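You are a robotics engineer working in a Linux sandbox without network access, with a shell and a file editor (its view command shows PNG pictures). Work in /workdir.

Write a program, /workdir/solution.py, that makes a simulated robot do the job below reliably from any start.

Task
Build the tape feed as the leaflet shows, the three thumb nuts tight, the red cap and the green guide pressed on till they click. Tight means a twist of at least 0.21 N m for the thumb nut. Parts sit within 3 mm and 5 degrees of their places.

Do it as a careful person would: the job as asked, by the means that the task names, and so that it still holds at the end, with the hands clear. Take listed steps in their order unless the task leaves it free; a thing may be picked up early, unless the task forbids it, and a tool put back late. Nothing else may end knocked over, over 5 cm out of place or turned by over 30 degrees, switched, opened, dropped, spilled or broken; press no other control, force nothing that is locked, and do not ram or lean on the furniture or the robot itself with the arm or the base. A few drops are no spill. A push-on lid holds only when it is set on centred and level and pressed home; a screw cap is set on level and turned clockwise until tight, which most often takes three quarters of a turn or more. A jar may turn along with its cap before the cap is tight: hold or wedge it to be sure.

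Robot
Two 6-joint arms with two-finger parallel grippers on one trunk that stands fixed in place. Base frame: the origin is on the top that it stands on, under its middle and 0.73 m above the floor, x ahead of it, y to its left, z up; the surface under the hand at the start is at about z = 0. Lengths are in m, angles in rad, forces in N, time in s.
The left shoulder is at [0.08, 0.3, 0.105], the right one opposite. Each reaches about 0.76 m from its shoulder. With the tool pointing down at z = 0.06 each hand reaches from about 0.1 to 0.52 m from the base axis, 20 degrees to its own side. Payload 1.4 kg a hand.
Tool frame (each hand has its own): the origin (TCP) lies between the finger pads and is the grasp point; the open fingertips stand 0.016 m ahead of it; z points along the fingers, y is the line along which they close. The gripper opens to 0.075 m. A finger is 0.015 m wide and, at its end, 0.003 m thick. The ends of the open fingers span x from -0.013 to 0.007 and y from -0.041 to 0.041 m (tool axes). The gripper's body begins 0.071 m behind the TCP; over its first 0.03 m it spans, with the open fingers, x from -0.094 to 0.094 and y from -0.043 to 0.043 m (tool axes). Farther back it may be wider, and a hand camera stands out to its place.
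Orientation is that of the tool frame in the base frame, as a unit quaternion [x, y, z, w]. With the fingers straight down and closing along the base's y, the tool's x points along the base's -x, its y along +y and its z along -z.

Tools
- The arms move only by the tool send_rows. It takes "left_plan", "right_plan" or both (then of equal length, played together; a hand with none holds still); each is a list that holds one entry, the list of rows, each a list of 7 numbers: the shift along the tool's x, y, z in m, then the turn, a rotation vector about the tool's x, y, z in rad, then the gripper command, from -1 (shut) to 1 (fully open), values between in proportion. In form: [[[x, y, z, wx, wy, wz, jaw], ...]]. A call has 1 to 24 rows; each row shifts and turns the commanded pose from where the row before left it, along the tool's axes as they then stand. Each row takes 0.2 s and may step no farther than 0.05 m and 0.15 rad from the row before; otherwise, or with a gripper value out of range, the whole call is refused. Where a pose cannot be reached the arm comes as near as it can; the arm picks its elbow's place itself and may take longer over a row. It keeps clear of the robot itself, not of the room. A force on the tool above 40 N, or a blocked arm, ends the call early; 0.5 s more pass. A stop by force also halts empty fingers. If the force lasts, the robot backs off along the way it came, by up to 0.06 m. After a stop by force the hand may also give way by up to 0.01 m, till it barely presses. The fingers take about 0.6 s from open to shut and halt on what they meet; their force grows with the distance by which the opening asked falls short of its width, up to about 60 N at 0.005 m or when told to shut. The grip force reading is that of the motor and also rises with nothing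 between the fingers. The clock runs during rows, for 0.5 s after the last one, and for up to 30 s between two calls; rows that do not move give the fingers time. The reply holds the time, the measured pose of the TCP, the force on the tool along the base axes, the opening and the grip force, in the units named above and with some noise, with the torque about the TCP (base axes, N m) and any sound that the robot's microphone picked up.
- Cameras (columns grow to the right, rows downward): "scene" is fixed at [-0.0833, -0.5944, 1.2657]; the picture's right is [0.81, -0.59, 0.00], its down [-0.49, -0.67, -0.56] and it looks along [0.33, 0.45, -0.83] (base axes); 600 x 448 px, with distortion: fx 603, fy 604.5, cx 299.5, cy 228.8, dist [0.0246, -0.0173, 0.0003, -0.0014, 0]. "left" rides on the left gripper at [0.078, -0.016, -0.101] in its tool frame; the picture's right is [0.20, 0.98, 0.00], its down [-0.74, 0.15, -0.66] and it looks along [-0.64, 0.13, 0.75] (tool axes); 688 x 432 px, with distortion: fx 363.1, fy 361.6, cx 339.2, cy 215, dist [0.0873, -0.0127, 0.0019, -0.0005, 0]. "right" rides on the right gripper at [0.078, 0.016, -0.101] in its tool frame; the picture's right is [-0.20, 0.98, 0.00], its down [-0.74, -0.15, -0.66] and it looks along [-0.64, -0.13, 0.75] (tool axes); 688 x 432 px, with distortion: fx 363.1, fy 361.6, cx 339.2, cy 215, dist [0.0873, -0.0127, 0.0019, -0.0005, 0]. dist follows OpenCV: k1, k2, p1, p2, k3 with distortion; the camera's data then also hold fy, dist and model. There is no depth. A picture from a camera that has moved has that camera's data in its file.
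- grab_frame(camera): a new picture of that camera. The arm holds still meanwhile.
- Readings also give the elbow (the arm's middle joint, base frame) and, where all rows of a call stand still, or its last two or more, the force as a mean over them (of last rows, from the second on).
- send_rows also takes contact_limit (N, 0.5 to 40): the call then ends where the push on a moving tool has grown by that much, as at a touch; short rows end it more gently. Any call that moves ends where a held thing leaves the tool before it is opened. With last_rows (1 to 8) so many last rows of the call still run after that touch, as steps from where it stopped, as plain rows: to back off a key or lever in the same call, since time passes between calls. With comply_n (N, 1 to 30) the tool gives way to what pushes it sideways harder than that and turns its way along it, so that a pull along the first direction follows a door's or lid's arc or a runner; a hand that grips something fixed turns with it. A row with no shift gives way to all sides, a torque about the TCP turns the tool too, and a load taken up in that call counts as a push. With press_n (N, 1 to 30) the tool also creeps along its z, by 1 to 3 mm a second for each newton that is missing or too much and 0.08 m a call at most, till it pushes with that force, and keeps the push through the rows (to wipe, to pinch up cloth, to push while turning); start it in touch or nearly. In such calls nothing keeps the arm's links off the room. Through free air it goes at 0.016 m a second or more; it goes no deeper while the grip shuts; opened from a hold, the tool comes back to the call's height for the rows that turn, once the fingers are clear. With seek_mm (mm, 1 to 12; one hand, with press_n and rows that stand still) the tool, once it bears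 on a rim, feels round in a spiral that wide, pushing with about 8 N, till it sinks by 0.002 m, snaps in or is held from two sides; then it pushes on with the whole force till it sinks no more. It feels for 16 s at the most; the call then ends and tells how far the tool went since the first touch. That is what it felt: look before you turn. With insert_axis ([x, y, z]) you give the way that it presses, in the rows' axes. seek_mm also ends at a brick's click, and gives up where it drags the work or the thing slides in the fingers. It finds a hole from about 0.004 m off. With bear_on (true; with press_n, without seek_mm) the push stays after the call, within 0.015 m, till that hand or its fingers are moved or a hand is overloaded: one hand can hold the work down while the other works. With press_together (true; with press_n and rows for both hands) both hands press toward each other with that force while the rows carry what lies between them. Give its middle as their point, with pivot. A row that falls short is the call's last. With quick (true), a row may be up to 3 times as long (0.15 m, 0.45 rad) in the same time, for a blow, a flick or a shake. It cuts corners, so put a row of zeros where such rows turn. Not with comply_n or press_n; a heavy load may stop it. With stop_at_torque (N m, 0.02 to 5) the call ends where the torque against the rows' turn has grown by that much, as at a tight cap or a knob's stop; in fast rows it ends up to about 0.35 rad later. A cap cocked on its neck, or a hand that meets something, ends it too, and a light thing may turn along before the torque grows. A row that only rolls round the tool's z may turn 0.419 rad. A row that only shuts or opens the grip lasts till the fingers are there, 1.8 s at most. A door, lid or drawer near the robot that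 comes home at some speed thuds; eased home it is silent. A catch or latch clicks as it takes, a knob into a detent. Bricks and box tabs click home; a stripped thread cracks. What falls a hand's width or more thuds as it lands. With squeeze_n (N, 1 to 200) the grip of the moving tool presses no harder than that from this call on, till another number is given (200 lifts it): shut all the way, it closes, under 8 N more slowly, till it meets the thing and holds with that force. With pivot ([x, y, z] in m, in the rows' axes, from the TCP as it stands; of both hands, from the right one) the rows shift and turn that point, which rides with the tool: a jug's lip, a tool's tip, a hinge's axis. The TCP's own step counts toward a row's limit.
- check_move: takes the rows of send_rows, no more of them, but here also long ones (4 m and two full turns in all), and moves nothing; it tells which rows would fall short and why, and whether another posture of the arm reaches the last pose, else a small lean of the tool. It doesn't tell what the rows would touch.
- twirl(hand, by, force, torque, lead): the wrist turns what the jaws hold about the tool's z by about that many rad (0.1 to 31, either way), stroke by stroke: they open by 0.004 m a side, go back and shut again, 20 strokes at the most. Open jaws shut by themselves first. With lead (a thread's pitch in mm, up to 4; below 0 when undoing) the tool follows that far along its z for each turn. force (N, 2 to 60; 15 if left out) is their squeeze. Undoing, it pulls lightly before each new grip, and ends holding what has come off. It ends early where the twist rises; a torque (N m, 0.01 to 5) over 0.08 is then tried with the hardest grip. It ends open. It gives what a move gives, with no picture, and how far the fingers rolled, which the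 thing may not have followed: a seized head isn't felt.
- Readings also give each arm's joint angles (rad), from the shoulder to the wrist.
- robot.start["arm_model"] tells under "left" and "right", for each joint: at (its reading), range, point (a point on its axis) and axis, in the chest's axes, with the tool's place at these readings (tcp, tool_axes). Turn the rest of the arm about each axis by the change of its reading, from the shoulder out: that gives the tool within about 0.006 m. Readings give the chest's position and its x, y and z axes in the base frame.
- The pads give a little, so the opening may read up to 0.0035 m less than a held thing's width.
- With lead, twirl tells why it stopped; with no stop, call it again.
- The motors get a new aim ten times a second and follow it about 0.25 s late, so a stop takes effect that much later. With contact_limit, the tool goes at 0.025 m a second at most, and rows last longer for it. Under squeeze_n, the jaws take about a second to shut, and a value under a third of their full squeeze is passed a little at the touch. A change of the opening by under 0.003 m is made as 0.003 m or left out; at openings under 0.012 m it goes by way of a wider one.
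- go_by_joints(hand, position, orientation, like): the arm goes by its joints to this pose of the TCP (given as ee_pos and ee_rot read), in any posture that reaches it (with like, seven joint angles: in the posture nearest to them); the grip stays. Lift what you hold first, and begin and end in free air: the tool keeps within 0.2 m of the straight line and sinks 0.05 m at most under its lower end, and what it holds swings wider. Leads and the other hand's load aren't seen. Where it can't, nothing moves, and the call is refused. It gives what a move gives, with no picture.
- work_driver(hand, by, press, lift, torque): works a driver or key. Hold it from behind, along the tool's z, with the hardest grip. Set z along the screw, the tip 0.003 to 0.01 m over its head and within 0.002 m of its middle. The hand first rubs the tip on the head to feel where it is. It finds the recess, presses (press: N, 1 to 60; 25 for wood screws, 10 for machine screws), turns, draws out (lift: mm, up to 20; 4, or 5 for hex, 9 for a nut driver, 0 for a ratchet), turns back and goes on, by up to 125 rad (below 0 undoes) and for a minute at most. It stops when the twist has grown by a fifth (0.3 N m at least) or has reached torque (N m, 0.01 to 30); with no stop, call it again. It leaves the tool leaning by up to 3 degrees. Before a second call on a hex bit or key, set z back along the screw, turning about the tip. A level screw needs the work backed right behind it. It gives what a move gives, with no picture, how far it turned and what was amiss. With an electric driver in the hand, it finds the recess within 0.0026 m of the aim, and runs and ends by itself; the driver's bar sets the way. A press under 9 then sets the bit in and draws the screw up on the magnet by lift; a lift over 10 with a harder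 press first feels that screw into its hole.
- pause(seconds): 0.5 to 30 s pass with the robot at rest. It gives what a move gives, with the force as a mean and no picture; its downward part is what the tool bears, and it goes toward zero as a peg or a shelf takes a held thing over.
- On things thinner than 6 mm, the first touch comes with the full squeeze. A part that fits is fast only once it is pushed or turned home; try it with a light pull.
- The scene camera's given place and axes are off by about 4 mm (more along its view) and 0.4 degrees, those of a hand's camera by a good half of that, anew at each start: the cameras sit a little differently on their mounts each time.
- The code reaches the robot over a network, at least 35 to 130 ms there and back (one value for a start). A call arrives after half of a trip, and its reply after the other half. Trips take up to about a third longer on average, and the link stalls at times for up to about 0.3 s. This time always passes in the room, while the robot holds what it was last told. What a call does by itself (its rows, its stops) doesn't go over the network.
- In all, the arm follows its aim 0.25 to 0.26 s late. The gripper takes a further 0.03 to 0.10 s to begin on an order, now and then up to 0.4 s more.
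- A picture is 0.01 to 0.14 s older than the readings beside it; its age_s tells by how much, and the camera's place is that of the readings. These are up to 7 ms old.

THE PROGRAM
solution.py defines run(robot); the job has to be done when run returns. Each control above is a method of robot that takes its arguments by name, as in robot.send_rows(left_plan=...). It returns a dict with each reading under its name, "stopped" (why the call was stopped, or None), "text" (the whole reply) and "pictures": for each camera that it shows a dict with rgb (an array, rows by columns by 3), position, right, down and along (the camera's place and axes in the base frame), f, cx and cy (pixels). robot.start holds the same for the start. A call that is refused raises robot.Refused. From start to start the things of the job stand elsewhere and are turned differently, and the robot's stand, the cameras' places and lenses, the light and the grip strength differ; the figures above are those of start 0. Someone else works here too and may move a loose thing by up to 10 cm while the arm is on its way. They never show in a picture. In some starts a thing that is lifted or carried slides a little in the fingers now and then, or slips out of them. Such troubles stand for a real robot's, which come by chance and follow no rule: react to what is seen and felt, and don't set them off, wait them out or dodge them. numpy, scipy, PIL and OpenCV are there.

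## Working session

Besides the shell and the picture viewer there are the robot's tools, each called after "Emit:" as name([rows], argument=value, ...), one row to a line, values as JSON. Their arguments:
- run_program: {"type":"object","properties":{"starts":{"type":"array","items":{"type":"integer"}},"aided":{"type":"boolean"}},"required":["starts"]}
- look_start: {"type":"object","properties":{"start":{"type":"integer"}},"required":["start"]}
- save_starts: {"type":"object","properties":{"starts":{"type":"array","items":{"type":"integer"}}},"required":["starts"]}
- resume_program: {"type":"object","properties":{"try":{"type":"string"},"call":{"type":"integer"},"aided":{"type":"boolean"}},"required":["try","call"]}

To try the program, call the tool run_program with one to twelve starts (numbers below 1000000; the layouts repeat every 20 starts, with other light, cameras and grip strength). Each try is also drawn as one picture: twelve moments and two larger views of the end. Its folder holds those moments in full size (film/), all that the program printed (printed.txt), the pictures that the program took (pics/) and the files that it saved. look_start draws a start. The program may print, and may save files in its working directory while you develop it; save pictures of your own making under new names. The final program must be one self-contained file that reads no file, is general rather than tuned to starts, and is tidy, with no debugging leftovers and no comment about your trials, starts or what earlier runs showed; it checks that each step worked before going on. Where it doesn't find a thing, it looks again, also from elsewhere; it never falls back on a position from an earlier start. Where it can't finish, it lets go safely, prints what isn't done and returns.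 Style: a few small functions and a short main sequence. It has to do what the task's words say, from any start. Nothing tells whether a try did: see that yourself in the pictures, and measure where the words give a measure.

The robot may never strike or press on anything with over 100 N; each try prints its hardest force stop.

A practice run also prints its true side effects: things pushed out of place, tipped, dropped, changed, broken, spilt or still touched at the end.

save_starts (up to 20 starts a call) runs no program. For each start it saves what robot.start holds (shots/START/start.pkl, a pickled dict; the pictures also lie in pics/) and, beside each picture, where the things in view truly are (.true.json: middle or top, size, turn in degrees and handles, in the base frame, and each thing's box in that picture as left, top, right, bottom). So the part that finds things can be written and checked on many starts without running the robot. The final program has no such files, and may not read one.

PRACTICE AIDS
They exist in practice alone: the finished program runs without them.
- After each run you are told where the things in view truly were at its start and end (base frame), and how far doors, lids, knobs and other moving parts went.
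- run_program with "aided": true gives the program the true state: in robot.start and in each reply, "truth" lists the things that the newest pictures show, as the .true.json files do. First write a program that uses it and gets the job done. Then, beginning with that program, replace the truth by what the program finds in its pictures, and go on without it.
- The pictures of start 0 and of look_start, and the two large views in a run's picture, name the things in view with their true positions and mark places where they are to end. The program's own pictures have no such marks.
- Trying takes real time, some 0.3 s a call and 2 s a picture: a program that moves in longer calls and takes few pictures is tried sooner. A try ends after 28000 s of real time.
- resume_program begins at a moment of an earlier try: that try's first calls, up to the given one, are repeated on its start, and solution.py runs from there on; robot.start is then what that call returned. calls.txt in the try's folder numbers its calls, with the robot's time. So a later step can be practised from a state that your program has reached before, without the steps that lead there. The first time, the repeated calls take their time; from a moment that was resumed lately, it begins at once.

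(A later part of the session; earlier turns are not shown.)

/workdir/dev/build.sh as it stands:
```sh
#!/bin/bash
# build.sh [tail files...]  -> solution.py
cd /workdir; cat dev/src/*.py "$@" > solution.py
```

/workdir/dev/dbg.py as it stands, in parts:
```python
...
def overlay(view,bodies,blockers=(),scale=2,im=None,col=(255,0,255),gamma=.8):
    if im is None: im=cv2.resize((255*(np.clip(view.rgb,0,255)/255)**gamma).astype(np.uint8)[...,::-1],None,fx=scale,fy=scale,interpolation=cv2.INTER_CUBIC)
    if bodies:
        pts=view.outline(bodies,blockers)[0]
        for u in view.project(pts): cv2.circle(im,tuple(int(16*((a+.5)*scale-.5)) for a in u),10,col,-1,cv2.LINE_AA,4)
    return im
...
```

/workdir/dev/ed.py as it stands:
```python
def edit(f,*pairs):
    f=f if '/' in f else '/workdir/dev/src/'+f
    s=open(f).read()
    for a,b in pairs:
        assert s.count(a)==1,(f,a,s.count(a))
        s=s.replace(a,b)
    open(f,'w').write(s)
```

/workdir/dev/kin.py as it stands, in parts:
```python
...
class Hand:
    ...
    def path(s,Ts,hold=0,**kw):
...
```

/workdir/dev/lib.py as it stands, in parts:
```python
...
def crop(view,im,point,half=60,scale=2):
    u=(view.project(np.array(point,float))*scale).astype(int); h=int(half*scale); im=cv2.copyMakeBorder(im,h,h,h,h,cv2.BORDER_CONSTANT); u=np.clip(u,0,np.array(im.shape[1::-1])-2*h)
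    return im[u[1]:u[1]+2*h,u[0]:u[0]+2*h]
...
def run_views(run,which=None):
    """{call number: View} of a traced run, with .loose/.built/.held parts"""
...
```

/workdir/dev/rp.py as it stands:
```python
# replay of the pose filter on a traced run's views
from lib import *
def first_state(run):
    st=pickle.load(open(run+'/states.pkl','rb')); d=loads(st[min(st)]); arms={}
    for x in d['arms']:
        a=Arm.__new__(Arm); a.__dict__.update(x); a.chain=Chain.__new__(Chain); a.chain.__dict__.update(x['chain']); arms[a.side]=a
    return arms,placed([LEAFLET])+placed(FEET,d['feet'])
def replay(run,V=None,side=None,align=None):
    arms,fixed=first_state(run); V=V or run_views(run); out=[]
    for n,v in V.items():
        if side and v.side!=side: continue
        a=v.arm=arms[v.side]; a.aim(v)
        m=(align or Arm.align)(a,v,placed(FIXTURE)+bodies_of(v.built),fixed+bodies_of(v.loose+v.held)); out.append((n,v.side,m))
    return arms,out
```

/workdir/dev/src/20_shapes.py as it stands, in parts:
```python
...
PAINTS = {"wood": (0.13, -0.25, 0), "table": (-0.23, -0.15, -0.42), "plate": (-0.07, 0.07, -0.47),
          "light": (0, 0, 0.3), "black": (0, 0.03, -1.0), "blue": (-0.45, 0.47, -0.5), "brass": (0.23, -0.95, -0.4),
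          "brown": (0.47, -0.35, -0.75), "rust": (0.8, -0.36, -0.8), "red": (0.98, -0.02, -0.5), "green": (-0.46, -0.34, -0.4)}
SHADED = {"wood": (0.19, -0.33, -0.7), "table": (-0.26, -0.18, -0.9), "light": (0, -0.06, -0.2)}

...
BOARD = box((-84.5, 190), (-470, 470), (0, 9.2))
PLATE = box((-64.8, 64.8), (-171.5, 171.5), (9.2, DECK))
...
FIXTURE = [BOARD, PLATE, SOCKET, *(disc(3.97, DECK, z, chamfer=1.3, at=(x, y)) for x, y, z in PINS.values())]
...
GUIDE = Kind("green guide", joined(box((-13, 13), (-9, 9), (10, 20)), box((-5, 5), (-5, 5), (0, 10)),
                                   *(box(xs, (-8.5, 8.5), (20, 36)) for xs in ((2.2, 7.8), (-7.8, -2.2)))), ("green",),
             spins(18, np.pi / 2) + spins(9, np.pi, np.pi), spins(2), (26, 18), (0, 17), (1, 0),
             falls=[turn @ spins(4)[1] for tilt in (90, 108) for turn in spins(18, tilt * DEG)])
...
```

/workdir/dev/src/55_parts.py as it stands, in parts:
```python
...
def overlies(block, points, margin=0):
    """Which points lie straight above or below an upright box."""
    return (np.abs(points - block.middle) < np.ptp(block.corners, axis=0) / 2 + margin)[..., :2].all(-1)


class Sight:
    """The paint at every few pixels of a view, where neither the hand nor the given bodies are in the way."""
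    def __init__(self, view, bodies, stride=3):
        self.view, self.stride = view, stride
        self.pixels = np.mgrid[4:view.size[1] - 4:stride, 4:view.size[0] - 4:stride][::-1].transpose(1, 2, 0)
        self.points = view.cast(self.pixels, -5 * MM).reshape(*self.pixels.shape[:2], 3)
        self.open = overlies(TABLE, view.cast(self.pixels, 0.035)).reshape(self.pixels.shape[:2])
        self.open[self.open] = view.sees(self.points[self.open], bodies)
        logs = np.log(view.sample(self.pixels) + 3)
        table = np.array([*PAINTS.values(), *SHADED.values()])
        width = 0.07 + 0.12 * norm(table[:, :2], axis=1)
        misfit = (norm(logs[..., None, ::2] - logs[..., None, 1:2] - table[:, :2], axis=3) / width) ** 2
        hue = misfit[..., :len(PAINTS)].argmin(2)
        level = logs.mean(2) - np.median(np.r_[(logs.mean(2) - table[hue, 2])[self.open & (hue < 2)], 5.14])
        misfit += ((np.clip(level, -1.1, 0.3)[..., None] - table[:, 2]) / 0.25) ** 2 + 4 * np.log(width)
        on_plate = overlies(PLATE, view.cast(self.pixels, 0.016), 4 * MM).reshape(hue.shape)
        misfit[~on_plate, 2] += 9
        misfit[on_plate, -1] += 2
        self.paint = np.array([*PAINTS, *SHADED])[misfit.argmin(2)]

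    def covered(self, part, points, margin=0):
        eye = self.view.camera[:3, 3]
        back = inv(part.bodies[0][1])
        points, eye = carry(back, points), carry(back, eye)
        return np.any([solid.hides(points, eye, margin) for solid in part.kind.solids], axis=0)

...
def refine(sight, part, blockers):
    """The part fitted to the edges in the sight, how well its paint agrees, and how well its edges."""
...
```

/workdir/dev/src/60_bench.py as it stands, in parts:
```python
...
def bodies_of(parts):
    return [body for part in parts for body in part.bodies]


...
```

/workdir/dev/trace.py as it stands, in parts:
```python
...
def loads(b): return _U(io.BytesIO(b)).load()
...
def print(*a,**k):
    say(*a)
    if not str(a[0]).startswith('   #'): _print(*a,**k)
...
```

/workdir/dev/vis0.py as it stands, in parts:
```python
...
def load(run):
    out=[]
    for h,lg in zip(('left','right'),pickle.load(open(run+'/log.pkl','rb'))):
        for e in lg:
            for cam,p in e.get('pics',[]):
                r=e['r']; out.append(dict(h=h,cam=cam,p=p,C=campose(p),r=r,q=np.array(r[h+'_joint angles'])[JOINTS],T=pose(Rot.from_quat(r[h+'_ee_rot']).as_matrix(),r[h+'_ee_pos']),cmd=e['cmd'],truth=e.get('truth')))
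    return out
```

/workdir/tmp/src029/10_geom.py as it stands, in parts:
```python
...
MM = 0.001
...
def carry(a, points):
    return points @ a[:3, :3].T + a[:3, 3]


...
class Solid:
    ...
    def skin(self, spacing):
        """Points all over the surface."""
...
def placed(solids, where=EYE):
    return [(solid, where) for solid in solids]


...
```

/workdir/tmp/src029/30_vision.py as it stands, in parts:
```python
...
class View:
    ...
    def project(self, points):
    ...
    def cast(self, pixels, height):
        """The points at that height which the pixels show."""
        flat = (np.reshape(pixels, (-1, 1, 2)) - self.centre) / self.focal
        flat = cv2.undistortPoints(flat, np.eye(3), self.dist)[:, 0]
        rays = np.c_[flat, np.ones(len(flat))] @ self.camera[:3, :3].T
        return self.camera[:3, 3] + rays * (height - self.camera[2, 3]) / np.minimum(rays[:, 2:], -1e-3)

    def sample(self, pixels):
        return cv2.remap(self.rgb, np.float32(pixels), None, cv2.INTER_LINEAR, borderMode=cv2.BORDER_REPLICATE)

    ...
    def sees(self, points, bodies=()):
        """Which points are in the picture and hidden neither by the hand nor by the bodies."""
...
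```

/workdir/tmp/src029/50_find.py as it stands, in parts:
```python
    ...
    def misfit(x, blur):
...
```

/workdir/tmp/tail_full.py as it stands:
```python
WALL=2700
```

View /workdir/tmp/a.png

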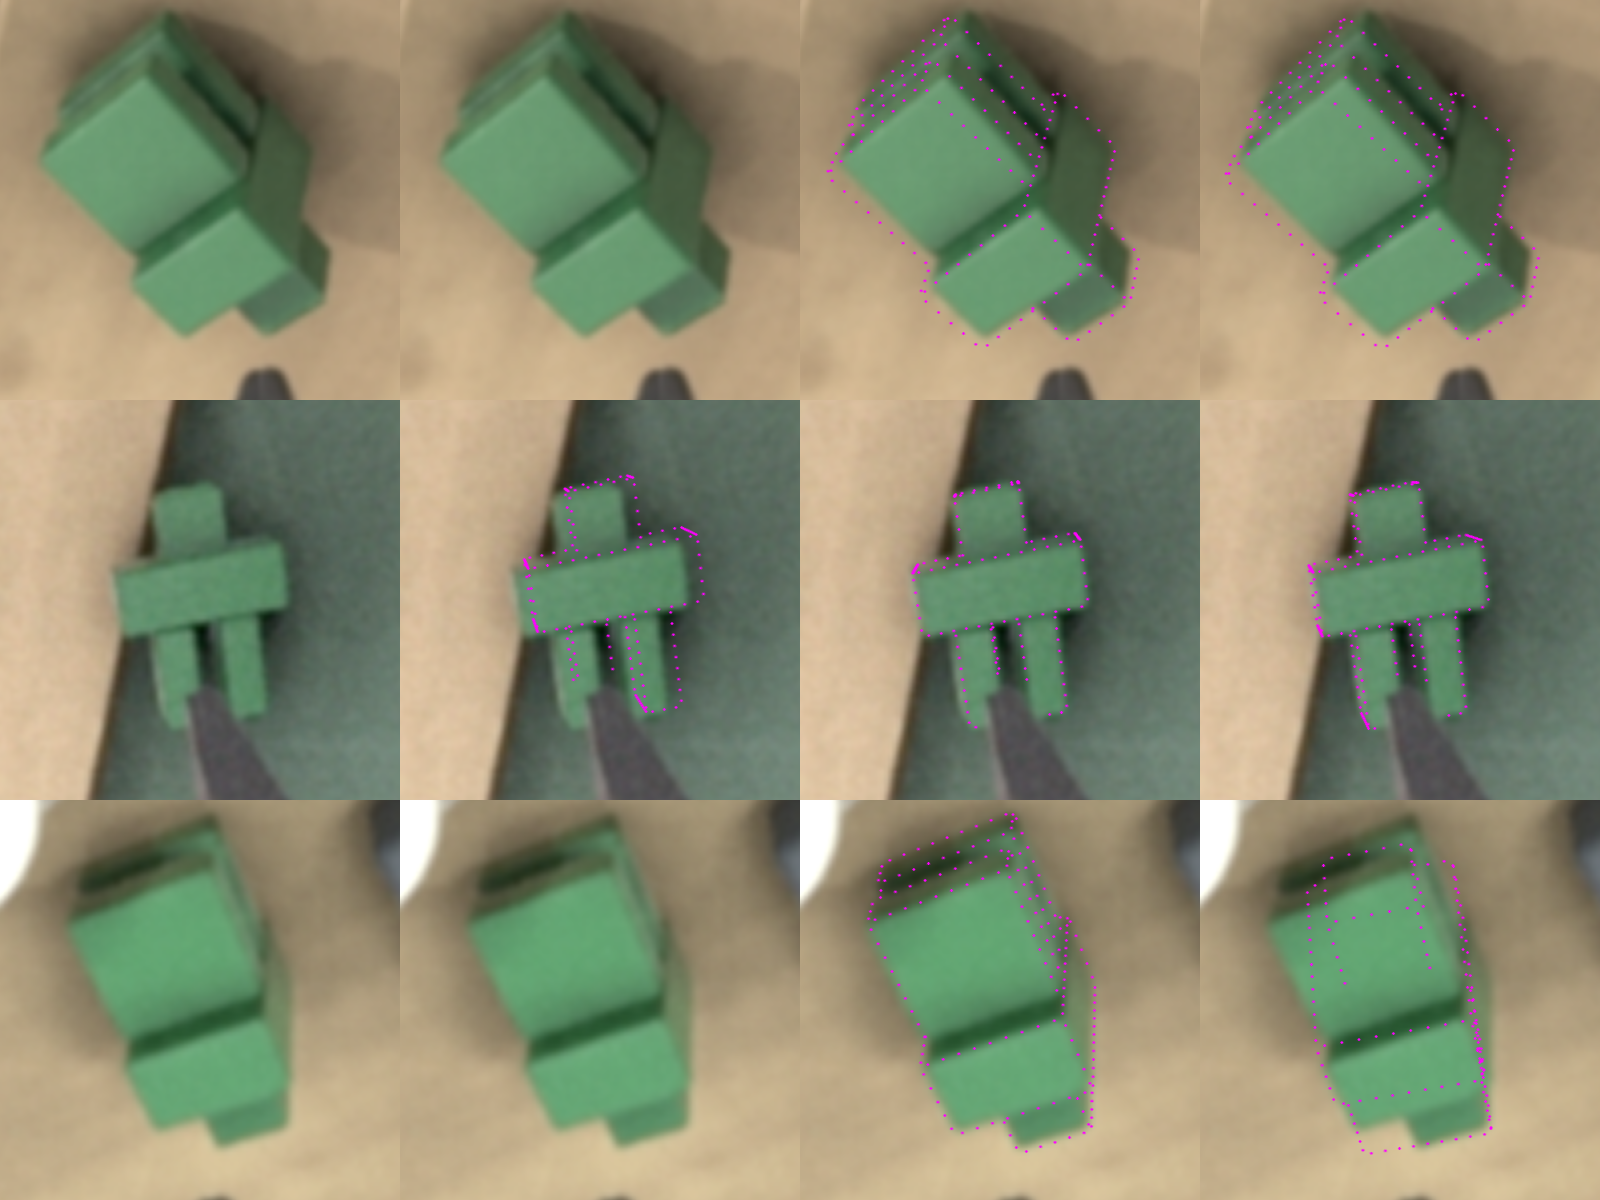

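```bash
cd /workdir/dev; export OMP_NUM_THREADS=1 OPENBLAS_NUM_THREADS=1; cat > t55.py <<'EOF'
# crops and paint: t55.py run:n:x:y:z ...
from rp import *
os.path.exists('../tmp/a.png') and os.remove('../tmp/a.png')
C={'wood':(90,160,210),'table':(110,110,110),'plate':(160,110,100),'light':(255,255,255),'black':(0,0,0),'blue':(255,80,0),'brass':(0,200,255),'brown':(30,60,120),'rust':(0,80,200),'red':(0,0,255),'green':(0,200,0)}
ims=[]
for a in sys.argv[1:]:
    r,n,*at=a.split(':'); n=int(n); at=np.array(at,float)*MM; run=glob.glob('/workdir/runs/'+r+'*')[0]
    arms,fixed=first_state(run); v=run_views(run,[n])[n]
    s=Sight(v,fixed+placed(FIXTURE[2:])+bodies_of(v.built))
    im=np.array([[C[p] for p in row] for row in s.paint],np.uint8); im[~s.open]//=3
    im=cv2.copyMakeBorder(cv2.resize(im,None,fx=6,fy=6,interpolation=0),6,200,6,20,cv2.BORDER_CONSTANT)
    ims+=[crop(v,overlay(v,[],scale=2),at,65,2),crop(v,im,at,65,2)]
    u=v.project(at).astype(int); P=v.rgb[u[1]-12:u[1]+13:6,u[0]-12:u[0]+13:6].reshape(-1,3)+3; L=np.log(P)
    print(a,v.arm.gain if hasattr(v,'arm') else '',[(round(float(l[0]-l[1]),2),round(float(l[2]-l[1]),2),round(float(l.mean()-5.14),1)) for l in L[::2]])
ims+=[ims[-1]*0]*(-len(ims)%6)
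cv2.imwrite('../tmp/a.png',np.vstack([np.hstack(ims[i:i+6]) for i in range(0,len(ims),6)]))
EOF
python3 t55.py 031_start152:{48,51,54,57}:23:-200:27 031_start143:{66,69}:-18:-257:27 031_start150:{115,118,127}:19:-230:18
```

```text
031_start152:48:23:-200:27  [(-0.44, -0.54, -0.8), (-0.38, -0.51, -0.8), (-0.38, -0.42, -0.8), (-0.43, -0.5, -0.8), (-0.43, -0.49, -0.8), (-0.56, -0.38, -0.6), (-0.42, -0.3, -0.4), (-0.47, -0.47, -0.8), (-0.67, -0.48, -1.0), (-0.6, -0.45, -0.8), (-0.54, -0.37, -1.0), (-0.62, -0.54, -0.9), (-0.62, -0.56, -1.0)]
031_start152:51:23:-200:27  [(-0.29, -0.4, -1.1), (-0.33, -0.44, -1.1), (-0.34, -0.47, -1.1), (-0.34, -0.4, -1.1), (-0.36, -0.47, -1.2), (-0.41, -0.45, -1.1), (-0.36, -0.48, -1.1), (-0.35, -0.46, -1.1), (-0.45, -0.48, -1.1), (-0.39, -0.29, -0.6), (-0.43, -0.31, -0.6), (-0.46, -0.29, -0.8), (-0.36, -0.24, -0.4)]
031_start152:54:23:-200:27  [(-0.37, -0.49, -0.9), (-0.36, -0.53, -0.9), (-0.35, -0.53, -0.9), (-0.43, -0.34, -0.5), (-0.49, -0.42, -0.6), (-0.31, -0.21, -0.0), (-0.43, -0.29, -0.5), (-0.32, -0.21, -0.1), (-0.71, -0.55, -1.3), (-0.69, -0.55, -1.3), (-0.2, -0.11, -0.2), (-0.66, -0.65, -1.3), (-0.35, -0.25, -0.5)]
031_start152:57:23:-200:27  [(0.07, 0.07, -1.7), (-0.09, 0.06, -2.3), (0.04, 0.06, -2.5), (0.05, 0.13, -3.0), (-0.05, 0.02, -2.7), (-0.02, -0.03, -1.8), (0.04, 0.04, -1.2), (-0.03, 0.01, -1.3), (0.05, -0.05, -1.5), (0.01, -0.02, -1.4), (0.02, -0.02, -1.5), (0.01, -0.04, -1.5), (-0.03, -0.06, -1.4)]
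031_start143:66:-18:-257:27  [(-0.4, -0.37, -0.8), (-0.5, -0.51, -0.8), (-0.53, -0.52, -0.8), (-0.51, -0.51, -0.8), (-0.53, -0.53, -0.8), (-0.52, -0.51, -0.8), (-0.44, -0.32, -0.5), (-0.54, -0.39, -0.7), (-0.6, -0.43, -0.9), (-0.64, -0.51, -1.0), (-0.59, -0.46, -0.9), (-0.63, -0.55, -0.9), (-0.46, -0.34, -1.0)]
031_start143:69:-18:-257:27  [(-0.23, -0.41, -1.3), (-0.29, -0.42, -1.2), (-0.32, -0.44, -1.1), (-0.34, -0.39, -1.1), (-0.32, -0.44, -1.1), (-0.34, -0.42, -1.1), (-0.34, -0.43, -1.1), (-0.34, -0.43, -1.1), (-0.35, -0.43, -1.1), (-0.36, -0.43, -1.1), (-0.42, -0.36, -0.8), (-0.47, -0.34, -0.7), (-0.44, -0.33, -0.6)]
031_start150:115:19:-230:18  [(-0.49, -0.48, -0.9), (-0.38, -0.54, -1.3), (-0.37, -0.51, -1.0), (-0.56, -0.54, -1.3), (-0.42, -0.53, -1.0), (-0.54, -0.35, -0.3), (-0.54, -0.39, -0.7), (-0.5, -0.34, -0.4), (-0.5, -0.33, -0.3), (-0.53, -0.35, -0.3), (-0.54, -0.35, -0.2), (-0.5, -0.34, -0.4), (-1.03, -0.74, -2.0)]
031_start150:118:19:-230:18  [(0.03, 0.03, 0.8), (0.04, 0.03, 0.8), (0.04, 0.03, 0.8), (0.04, 0.03, 0.7), (0.04, 0.02, 0.7), (0.02, 0.04, 0.2), (0.04, 0.03, 0.7), (0.04, 0.03, 0.8), (0.0, 0.05, 0.2), (-0.0, 0.04, 0.1), (-0.0, 0.05, 0.2), (-0.02, 0.05, 0.2), (-0.01, 0.05, 0.2)]
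031_start150:127:19:-230:18  [(0.05, 0.03, 0.4), (0.03, -0.01, -0.7), (0.28, -0.92, -0.3), (0.04, 0.01, 0.4), (0.05, 0.02, 0.4), (0.05, 0.03, 0.5), (0.04, 0.02, 0.3), (0.04, 0.03, 0.4), (0.05, 0.03, 0.5), (0.04, 0.02, 0.5), (0.04, 0.03, 0.6), (0.05, 0.03, 0.6), (0.05, 0.02, 0.5)]
```

View /workdir/tmp/a.png

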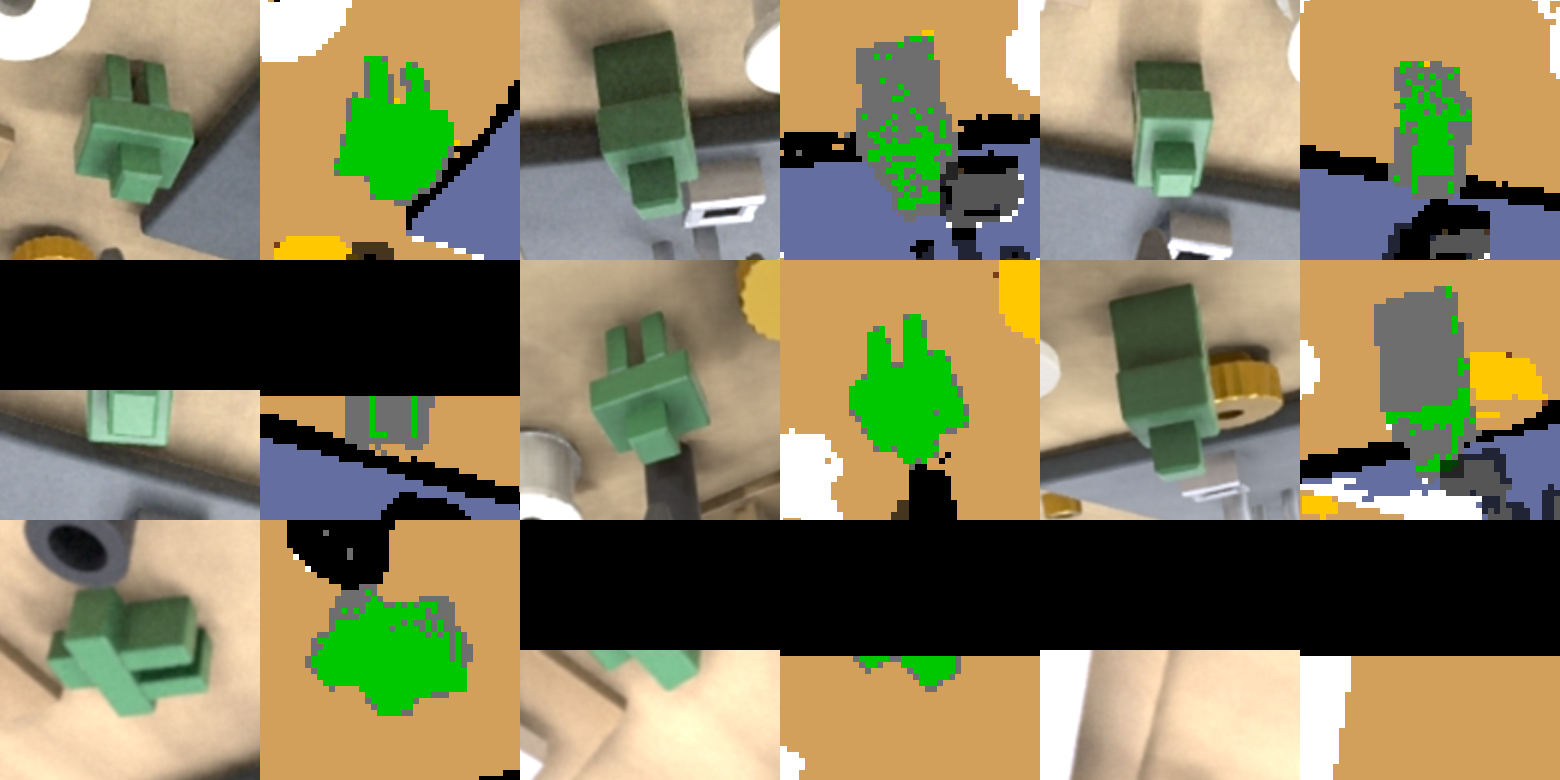

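```bash
cd /workdir/dev; export OMP_NUM_THREADS=1 OPENBLAS_NUM_THREADS=1; cat > /tmp/e4.py <<'EOF'
from ed import edit
edit('20_shapes.py',
('"table": (-0.26, -0.18, -0.9), "light": (0, -0.06, -0.2)}','"table": (-0.26, -0.18, -0.9), "green": (-0.46, -0.48, -0.95), "light": (0, -0.06, -0.2)}'))
edit('55_parts.py',
('''        on_plate = overlies(PLATE, view.cast(self.pixels, 0.016), 4 * MM).reshape(hue.shape)
        misfit[~on_plate, 2] += 9
        misfit[on_plate, -1] += 2
        self.paint = np.array([*PAINTS, *SHADED])[misfit.argmin(2)]
''','''        names, ground = np.array([*PAINTS, *SHADED]), view.cast(self.pixels, 0.016).reshape(*hue.shape, 1, 3)
        misfit += 9 * (names == "table") * overlies(BOARD, ground, -12 * MM)
        misfit += np.where(overlies(PLATE, ground, 4 * MM), 2 * (names == "light") * (table[:, 2] < 0), 9 * (names == "plate"))
        self.paint = names[misfit.argmin(2)]
'''))
EOF
PYTHONPATH=. python3 /tmp/e4.py
python3 t55.py 031_start152:{48,51,54}:23:-200:27 031_start143:{66,69}:-18:-257:27 031_start150:115:19:-230:18 030_start142:34:-98:-422:12  031_start150:69:-170:-340:12 031_start150:106:-50:-200:18 >/dev/null; for a in "031_start152 48" "031_start152 51" "031_start152 54" "031_start143 69" "031_start150 115" "031_start150 69"; do echo $a; cp ../tmp/a.png ../tmp/b.png; python3 t42.py $a "green guide" | sed 's/np.float64//g; s/array//g' | cut -c1-200| head -9;  cp ../tmp/b.png ../tmp/a.png; done; cat t12.py
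```

```text
031_start152 48
guess green guide [352. 112.] [((0.94), ([  24., -198.,   27.]), 180), ((0.86), ([  24., -198.,   27.]), 180), ((0.86), ([  25., -198.,   27.]), 180), ((0.82), ([  24., -199.,   27.]), 180)]
 refine green guide [  24. -200.   27.] score 0.77 overlap 0.92 sup 0.70
 refine green guide [  24. -199.   27.] score 0.49 overlap 0.82 sup 0.36
 refine green guide [  24. -199.   27.] score 0.45 overlap 0.85 sup 0.26
 refine green guide [  24. -200.   27.] score 0.77 overlap 0.92 sup 0.71
 refine green guide [  28. -196.   23.] score 0.46 overlap 0.84 sup 0.35
 refine green guide [  25. -198.   27.] score 0.39 overlap 0.76 sup 0.23
[('green guide', ([ 0.02, -0.2 ,  0.03]), (0.7716494534395743))]
031_start152 51
guess green guide [334. 100.] [((0.96), ([  23., -199.,   27.]), 180), ((0.85), ([  24., -200.,   27.]), 180), ((0.81), ([  23., -199.,   27.]), 180), ((0.79), ([  24., -188.,   22.]), 108)]
 refine green guide [  23. -199.   27.] score 0.78 overlap 0.94 sup 0.70
 refine green guide [  25. -200.   28.] score 0.61 overlap 0.88 sup 0.50
 refine green guide [  23. -199.   27.] score 0.79 overlap 0.94 sup 0.71
 refine green guide [  25. -189.   22.] score 0.49 overlap 0.81 sup 0.37
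 refine green guide [  21. -190.   22.] score 0.54 overlap 0.81 sup 0.45
 refine green guide [  25. -192.   22.] score 0.44 overlap 0.74 sup 0.35
[('green guide', ([ 0.02, -0.2 ,  0.03]), (0.7875264070564721))]
031_start152 54
guess green guide [349. 118.] [((0.95), ([  21., -194.,   22.]), 90), ((0.94), ([  21., -192.,   22.]), 108), ((0.9), ([  21., -196.,   22.]), 90), ((0.89), ([  23., -200.,   27.]), 180)]
 refine green guide [  19. -193.   22.] score 0.43 overlap 0.70 sup 0.37
 refine green guide [  19. -193.   22.] score 0.47 overlap 0.77 sup 0.37
 refine green guide [  20. -197.   22.] score 0.44 overlap 0.76 sup 0.32
 refine green guide [  23. -199.   27.] score 0.65 overlap 0.86 sup 0.58
 refine green guide [  20. -195.   22.] score 0.48 overlap 0.83 sup 0.33
 refine green guide [  21. -192.   22.] score 0.46 overlap 0.85 sup 0.29
[('green guide', ([ 0.02, -0.2 ,  0.03]), (0.646810381484553))]
031_start143 69
guess green guide [328.  73.] [((0.95), ([ -18., -258.,   27.]), 180), ((0.84), ([ -13., -247.,   22.]), 108), ((0.83), ([ -17., -259.,   27.]), 180), ((0.81), ([ -15., -253.,   22.]), 90)]
 refine green guide [ -17. -257.   27.] score 0.78 overlap 0.94 sup 0.69
 refine green guide [ -12. -248.   22.] score 0.45 overlap 0.78 sup 0.33
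 refine green guide [ -17. -259.   28.] score 0.64 overlap 0.86 sup 0.56
 refine green guide [ -13. -252.   23.] score 0.39 overlap 0.69 sup 0.30
 refine green guide [ -17. -258.   27.] score 0.75 overlap 0.93 sup 0.67
 refine green guide [ -15. -250.   22.] score 0.50 overlap 0.83 sup 0.38
[('green guide', ([-0.02, -0.26,  0.03]), (0.7775225803251342))]
031_start150 115
guess green guide [196. 103.] [((0.92), ([  20., -230.,   18.]), 90), ((0.84), ([  16., -233.,   22.]), 108), ((0.84), ([  16., -233.,   22.]), 90), ((0.81), ([  17., -228.,   18.]), 90)]
 refine green guide [  20. -230.   18.] score 0.80 overlap 0.93 sup 0.74
 refine green guide [  17. -233.   22.] score 0.48 overlap 0.85 sup 0.30
 refine green guide [  17. -233.   22.] score 0.46 overlap 0.84 sup 0.28
 refine green guide [  17. -229.   18.] score 0.36 overlap 0.78 sup 0.17
 refine green guide [  18. -229.   18.] score 0.40 overlap 0.77 sup 0.24
 refine green guide [  15. -232.   22.] score 0.36 overlap 0.77 sup 0.16
[('green guide', ([ 0.02, -0.23,  0.02]), (0.7981870704222136))]
031_start150 69
guess green guide [340.  79.] [((0.55), ([-169., -353.,   13.]), 90), ((0.53), ([-170., -350.,   13.]), 90), ((0.53), ([-169., -351.,   13.]), 108), ((0.51), ([-169., -353.,   13.]), 108)]
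 refine green guide [-168. -353.   13.] score 0.33 overlap 0.49 sup 0.41
 refine green guide [-169. -350.   13.] score 0.35 overlap 0.51 sup 0.44
 refine green guide [-169. -349.   13.] score 0.42 overlap 0.58 sup 0.49
 refine green guide [-170. -352.   13.] score 0.32 overlap 0.57 sup 0.27
 refine green guide [-169. -349.   13.] score 0.33 overlap 0.49 sup 0.41
 refine green guide [-171. -350.   13.] score 0.30 overlap 0.49 sup 0.34
guess green guide [349. 118.] [((0.58), ([-169., -351.,   13.]), 108), ((0.51), ([-169., -352.,   13.]), 108), ((0.5), ([-168., -352.,   13.]), 90), ((0.47), ([-168., -352.,   13.]), 90)]
 refine green guide [-169. -349.   13.] score 0.42 overlap 0.58 sup 0.50
from lib import *
L=pickle.load(open('../tmp/layouts.pkl','rb')); K={k.name:k for k in KINDS+[RUBBER]}
def mk(n):
    F,F0,V,T=survey_data(n); b=Bench.__new__(Bench); b.arms=list(dict.fromkeys(v.arm for v in V)); b.built=[]; b.loose=[]
    b.fixed=placed([LEAFLET])+placed(FEET,inv(F)); b.ground=Terrain(placed(FIXTURE+STAND)+b.fixed)
    for v in V: b.review(v.arm.aim(v))
    for a in b.arms: a.q=a.overview(60)
    return b,T
if __name__=='__main__':
  for n in map(int,sys.argv[1:]):
    t0=time.time(); b,T=mk(n); pickle.dump([(p.kind.name,p.pose,p.score) for p in b.loose],open(f'../tmp/loose{n}.pkl','wb'))
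    from collections import Counter
    want=Counter(s.kind.name for st in LEAFLET_STEPS for s in st); got=Counter(p.kind.name for p in b.loose)
    print(n,'%.0fs'%(time.time()-t0),'missing',dict(want-got),'extra',[(p.kind.name,round(p.score,2),(p.place*1000).round()) for p in b.loose if p.kind.name in got-want],'low',[(p.kind.name,round(float(p.score),2)) for p in b.loose if p.score<.6],flush=True)Traceback (most recent call last):
  File "/workdir/dev/t55.py", line 8, in <module>
    arms,fixed=first_state(run); v=run_views(run,[n])[n]
                                   ~~~~~~~~~~~~~~~~~~^^^
KeyError: 106
cp: cannot stat '../tmp/a.png': No such file or directory
```

View /workdir/tmp/a.png

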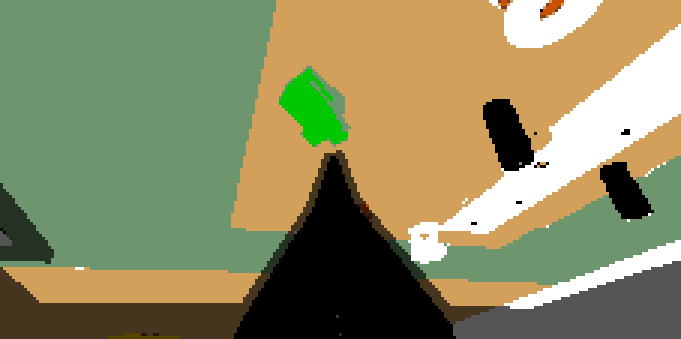

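```bash
cd /workdir/dev; export OMP_NUM_THREADS=1 OPENBLAS_NUM_THREADS=1; cat rp.py | head -40; cat > t56.py <<'EOF'
# colour statistics of the guide and the table
from rp import *
G=[];Tb=[];out=[]
for run in sorted(glob.glob('/workdir/runs/02[789]_*')+glob.glob('/workdir/runs/03[01]_*')):
    try: arms,fixed=first_state(run)
    except Exception as e: print(run,e); continue
    ns=[int(l.split()[0][1:]) for l in open(run+'/log.txt',errors='ignore') if ' align ' in l]
    VV=[loads(b) for b in pickle.load(open(run+'/views.pkl','rb'))]
    ns=[d['n'] for d in VV if any(k is GUIDE and norm(P[:3,3]-d['camera'][:3,3])<.24 and P[0,3]<-.09 or k is GUIDE and norm(P[:3,3]-d['camera'][:3,3])<.24 and P[1,3]<-.47 for k,P in d['loose'])][-5:]
    if not ns: continue
    for n,v in run_views(run,ns).items():
        g=[p for p in v.loose if p.kind is GUIDE][0]
        known=fixed+placed(FIXTURE[2:])+bodies_of(v.built); s=Sight(v,known)
        if v.sees(carry(g.pose,g.kind.skin[::5]),known).mean()<.7: continue
        f,ov,sup=refine(s,g,known)
        if sup<.5: continue
        logs=np.log(v.sample(s.pixels)+3); table=np.array([*PAINTS.values()]); width=0.07+0.12*norm(table[:,:2],axis=1)
        hue=((norm(logs[...,None,::2]-logs[...,None,1:2]-table[:,:2],axis=3)/width)**2).argmin(2)
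        level=logs.mean(2)-np.median(np.r_[(logs.mean(2)-table[hue,2])[s.open&(hue<2)],5.14])
        X=np.dstack([logs[...,0]-logs[...,1],logs[...,2]-logs[...,1],level])[s.open]; pts=s.points[s.open]
        ins=s.covered(f,pts,-.8*MM); tb=~s.covered(f,pts,2*MM)&~overlies(BOARD,v.cast(s.pixels[s.open],.005),.006)&(norm((pts-f.place)[:,:2],axis=1)<.08)
        out.append((run[14:],n,X[ins],X[tb])); print(run[14:],n,'ov %.2f sup %.2f'%(ov,sup),np.median(X[ins],0),np.median(X[tb],0),flush=True)
pickle.dump(out,open('../tmp/greens.pkl','wb'))
EOF
timeout 560 python3 t56.py
```

```text
# replay of the pose filter on a traced run's views
from lib import *
def first_state(run):
    st=pickle.load(open(run+'/states.pkl','rb')); d=loads(st[min(st)]); arms={}
    for x in d['arms']:
        a=Arm.__new__(Arm); a.__dict__.update(x); a.chain=Chain.__new__(Chain); a.chain.__dict__.update(x['chain']); arms[a.side]=a
    return arms,placed([LEAFLET])+placed(FEET,d['feet'])
def replay(run,V=None,side=None,align=None):
    arms,fixed=first_state(run); V=V or run_views(run); out=[]
    for n,v in V.items():
        if side and v.side!=side: continue
        a=v.arm=arms[v.side]; a.aim(v)
        m=(align or Arm.align)(a,v,placed(FIXTURE)+bodies_of(v.built),fixed+bodies_of(v.loose+v.held)); out.append((n,v.side,m))
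    return arms,out
027_start94 353 ov 0.86 sup 0.51 [-0.6  -0.52 -0.97] [-0.23 -0.17 -0.59]
027_start97 594 ov 0.86 sup 0.85 [-0.49 -0.37 -0.41] [-0.22 -0.17 -0.41]
028_start114 227 ov 0.96 sup 0.79 [-0.55 -0.46 -1.03] [-0.23 -0.17 -0.39]
028_start114 230 ov 0.93 sup 0.79 [-0.53 -0.45 -1.02] [-0.23 -0.17 -0.4 ]
028_start114 465 ov 0.68 sup 0.79 [-0.35 -0.27 -0.43] [-0.23 -0.17 -0.44]
029_start137 888 ov 0.77 sup 0.54 [-0.5  -0.36 -0.37] [-0.22 -0.16 -0.33]
030_start144 53 ov 0.90 sup 0.79 [-0.56 -0.4  -0.52] [-0.25 -0.18 -0.39]
030_start144 91 ov 0.93 sup 0.68 [-0.61 -0.41 -1.03] [-0.27 -0.16 -0.54]
030_start144 94 ov 0.95 sup 0.63 [-0.61 -0.41 -0.97] [-0.27 -0.16 -0.55]
030_start144 162 ov 0.93 sup 0.75 [-0.6  -0.42 -0.86] [-0.28 -0.17 -0.45]
030_start146 52 ov 0.86 sup 0.84 [-0.49 -0.39 -0.58] [-0.21 -0.18 -0.43]
031_start141 50 ov 0.85 sup 0.81 [-0.57 -0.41 -0.46] [-0.22 -0.16 -0.43]
031_start141 86 ov 0.92 sup 0.88 [-0.53 -0.39 -0.52] [-0.22 -0.16 -0.39]
031_start141 104 ov 0.85 sup 0.83 [-0.59 -0.48 -1.32] [-0.22 -0.17 -0.52]
031_start141 120 ov 0.85 sup 0.83 [-0.52 -0.37 -0.41] [-0.23 -0.16 -0.4 ]
031_start150 75 ov 0.93 sup 0.81 [-0.54 -0.35 -0.71] [-0.21 -0.12 -0.57]
```

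```bash
cd /workdir/dev; export OMP_NUM_THREADS=1 OPENBLAS_NUM_THREADS=1; python3 t55.py 031_start150:69:-170:-345:12 031_start150:72:-170:-345:12 030_start142:34:-98:-422:12 031_start152:{51,54}:23:-200:27 031_start143:69:-18:-257:27 | cut -c1-330
```

```text
031_start150:69:-170:-345:12  [(-0.46, -0.3, -0.4), (-0.39, -0.25, -0.2), (-0.36, -0.23, -0.1), (-0.32, -0.18, -0.0), (-0.33, -0.2, -0.0), (-0.32, -0.19, -0.0), (-0.32, -0.2, -0.0), (-0.35, -0.21, -0.0), (-0.29, -0.17, -0.1), (-0.33, -0.2, -0.1), (-0.42, -0.28, -0.5), (-0.41, -0.27, -0.7), (-0.49, -0.31, -0.9)]
031_start150:72:-170:-345:12  [(-0.55, -0.3, -1.3), (-0.46, -0.3, -0.1), (-0.47, -0.31, -0.1), (-0.49, -0.32, -0.4), (-0.44, -0.3, -0.1), (-0.45, -0.31, -0.9), (-0.44, -0.29, -0.1), (-0.43, -0.29, -0.1), (-0.45, -0.3, -0.2), (-0.46, -0.3, -0.3), (-0.56, -0.34, -0.8), (-0.53, -0.35, -0.8), (-0.65, -0.41, -1.1)]
030_start142:34:-98:-422:12  [(-0.05, -0.37, -1.3), (-0.46, -0.35, -0.9), (-0.5, -0.34, -0.6), (-0.49, -0.36, -0.6), (-0.51, -0.38, -0.6), (-0.49, -0.32, -0.6), (-0.51, -0.36, -0.6), (-0.52, -0.36, -0.6), (-0.57, -0.43, -0.8), (-0.44, -0.3, -0.7), (-0.23, -0.23, -0.9), (-0.58, -0.41, -1.8), (-0.54, -0.37, -0.7)]
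031_start152:51:23:-200:27  [(-0.29, -0.4, -1.1), (-0.33, -0.44, -1.1), (-0.34, -0.47, -1.1), (-0.34, -0.4, -1.1), (-0.36, -0.47, -1.2), (-0.41, -0.45, -1.1), (-0.36, -0.48, -1.1), (-0.35, -0.46, -1.1), (-0.45, -0.48, -1.1), (-0.39, -0.29, -0.6), (-0.43, -0.31, -0.6), (-0.46, -0.29, -0.8), (-0.36, -0.24, -0.4)]
031_start152:54:23:-200:27  [(-0.37, -0.49, -0.9), (-0.36, -0.53, -0.9), (-0.35, -0.53, -0.9), (-0.43, -0.34, -0.5), (-0.49, -0.42, -0.6), (-0.31, -0.21, -0.0), (-0.43, -0.29, -0.5), (-0.32, -0.21, -0.1), (-0.71, -0.55, -1.3), (-0.69, -0.55, -1.3), (-0.2, -0.11, -0.2), (-0.66, -0.65, -1.3), (-0.35, -0.25, -0.5)]
031_start143:69:-18:-257:27  [(-0.23, -0.41, -1.3), (-0.29, -0.42, -1.2), (-0.32, -0.44, -1.1), (-0.34, -0.39, -1.1), (-0.32, -0.44, -1.1), (-0.34, -0.42, -1.1), (-0.34, -0.43, -1.1), (-0.34, -0.43, -1.1), (-0.35, -0.43, -1.1), (-0.36, -0.43, -1.1), (-0.42, -0.36, -0.8), (-0.47, -0.34, -0.7), (-0.44, -0.33, -0.6)]
```

View /workdir/tmp/a.png

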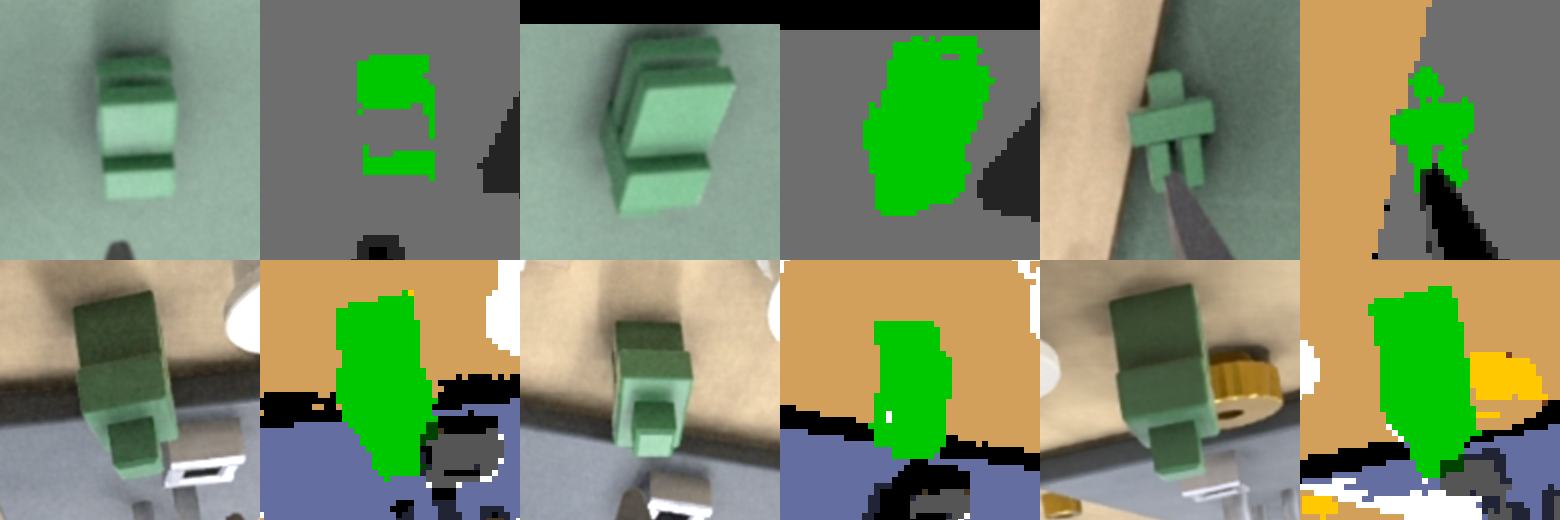

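```bash
cd /workdir/dev; export OMP_NUM_THREADS=1 OPENBLAS_NUM_THREADS=1; mkdir -p ../tmp/loose_old; cp ../tmp/loose[23]*.pkl ../tmp/loose_old/; (python3 t12.py 20 21 22 23 24 25 26 27 28 29 > /tmp/o1.txt 2>&1 &); python3 t12.py 30 31 32 33 34 35 36 37 38 39; sleep 15; cat /tmp/o1.txt; python3 - <<'EOF'
import pickle,numpy as np
for n in range(20,40):
    a=[x for x in pickle.load(open(f'../tmp/loose_old/loose{n}.pkl','rb')) if x[0]=='green guide']; b=[x for x in pickle.load(open(f'../tmp/loose{n}.pkl','rb')) if x[0]=='green guide']
    print(n,[((P[:3,3]*1000).round(),P[2,:3].round(2),round(float(s),2)) for k,P,s in a+b])
EOF
```

```text
30 8s missing {} extra [] low []
31 9s missing {} extra [] low []
32 8s missing {} extra [] low []
33 10s missing {} extra [] low []
34 9s missing {'rubber roller': 1} extra [('guide roller', np.float64(0.95), array([ -17., -320.,   22.])), ('guide roller', np.float64(0.92), array([  -0., -240.,   22.])), ('guide roller', np.float64(0.88), array([  72., -464.,   22.]))] low []
35 8s missing {} extra [] low []
36 8s missing {} extra [] low [('reel', 0.59)]
37 8s missing {} extra [] low []
38 9s missing {} extra [] low []
39 7s missing {} extra [] low []
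20 7s missing {} extra [] low []
21 9s missing {} extra [] low []
22 9s missing {} extra [] low []
23 6s missing {'thumb nut': 1} extra [] low [('reel', 0.52)]
24 10s missing {} extra [] low []
25 9s missing {} extra [] low []
26 9s missing {} extra [] low []
27 8s missing {} extra [] low []
28 9s missing {} extra [] low []
29 8s missing {} extra [] low []
20 [(array([  45., -455.,   18.]), array([ 0.,  1., -0.]), 0.84), (array([  45., -454.,   21.]), array([ 0.07,  1.  , -0.03]), 0.79)]
21 [(array([ 106., -437.,   18.]), array([ 0.,  1., -0.]), 0.73), (array([ 106., -437.,   18.]), array([0., 1., 0.]), 0.78)]
22 [(array([ -99., -424.,   11.]), array([-0.35,  0.93, -0.11]), 0.85), (array([ -99., -424.,   12.]), array([-0.35,  0.93, -0.11]), 0.87)]
23 [(array([ -80., -455.,   18.]), array([-0.,  1.,  0.]), 0.68), (array([ -80., -455.,   18.]), array([-0.,  1.,  0.]), 0.82)]
24 [(array([  72., -452.,   21.]), array([-0.11,  0.99, -0.04]), 0.83), (array([  72., -452.,   18.]), array([-0.,  1., -0.]), 0.78)]
25 [(array([ -64., -438.,   18.]), array([0., 1., 0.]), 0.61), (array([ -64., -438.,   18.]), array([0., 1., 0.]), 0.69)]
26 [(array([ -22., -345.,   18.]), array([ 0.,  1., -0.]), 0.6), (array([ -22., -344.,   18.]), array([0., 1., 0.]), 0.68)]
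27 [(array([ 159., -450.,   18.]), array([-0.,  1.,  0.]), 0.67), (array([ 159., -450.,   18.]), array([-0.,  1.,  0.]), 0.78)]
28 [(array([  41., -440.,   18.]), array([-0.,  1.,  0.]), 0.66), (array([  41., -440.,   18.]), array([-0.,  1.,  0.]), 0.79)]
29 [(array([ 107., -466.,   19.]), array([-0.04,  1.  ,  0.04]), 0.74), (array([ 107., -466.,   18.]), array([-0.,  1.,  0.]), 0.75)]
30 [(array([ 115., -438.,   18.]), array([0., 1., 0.]), 0.72), (array([ 115., -438.,   18.]), array([0., 1., 0.]), 0.79)]
31 [(array([  26., -381.,   18.]), array([ 0.,  1., -0.]), 0.71), (array([  26., -381.,   18.]), array([-0.,  1., -0.]), 0.78)]
32 [(array([ -39., -374.,   18.]), array([0., 1., 0.]), 0.66), (array([ -39., -373.,   18.]), array([0., 1., 0.]), 0.71)]
33 [(array([  17., -387.,   18.]), array([ 0.,  1., -0.]), 0.6), (array([  17., -387.,   18.]), array([ 0.,  1., -0.]), 0.77)]
34 [(array([  13., -487.,   13.]), array([0.02, 0.9 , 0.44]), 0.78), (array([  13., -487.,   11.]), array([0.02, 0.9 , 0.44]), 0.87)]
35 [(array([ -51., -429.,   18.]), array([0., 1., 0.]), 0.61), (array([ -51., -429.,   18.]), array([0., 1., 0.]), 0.77)]
36 [(array([  -6., -383.,   18.]), array([-0.,  1., -0.]), 0.54), (array([  -6., -384.,   18.]), array([-0.,  1.,  0.]), 0.75)]
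37 [(array([  49., -424.,   20.]), array([-0.  ,  0.99, -0.11]), 0.82), (array([  50., -425.,   18.]), array([-0.,  1., -0.]), 0.88)]
38 [(array([ -76., -431.,   18.]), array([ 0.,  1., -0.]), 0.78), (array([ -76., -431.,   18.]), array([ 0.,  1., -0.]), 0.87)]
39 [(array([  67., -468.,   19.]), array([ 0.05,  1.  , -0.07]), 0.85), (array([  67., -468.,   18.]), array([ 0.,  1., -0.]), 0.81)]
```

```bash
cd /workdir; dev/build.sh dev/dbg.py dev/trace.py tmp/tail_full.py; python3 dev/smoke.py 027_start80 60 | tail -2
```

```text
  #47 PEER [153.4 104.1  14.2] 0
  #50 align [-2.2  0.8 -0.2 -1.4 
```

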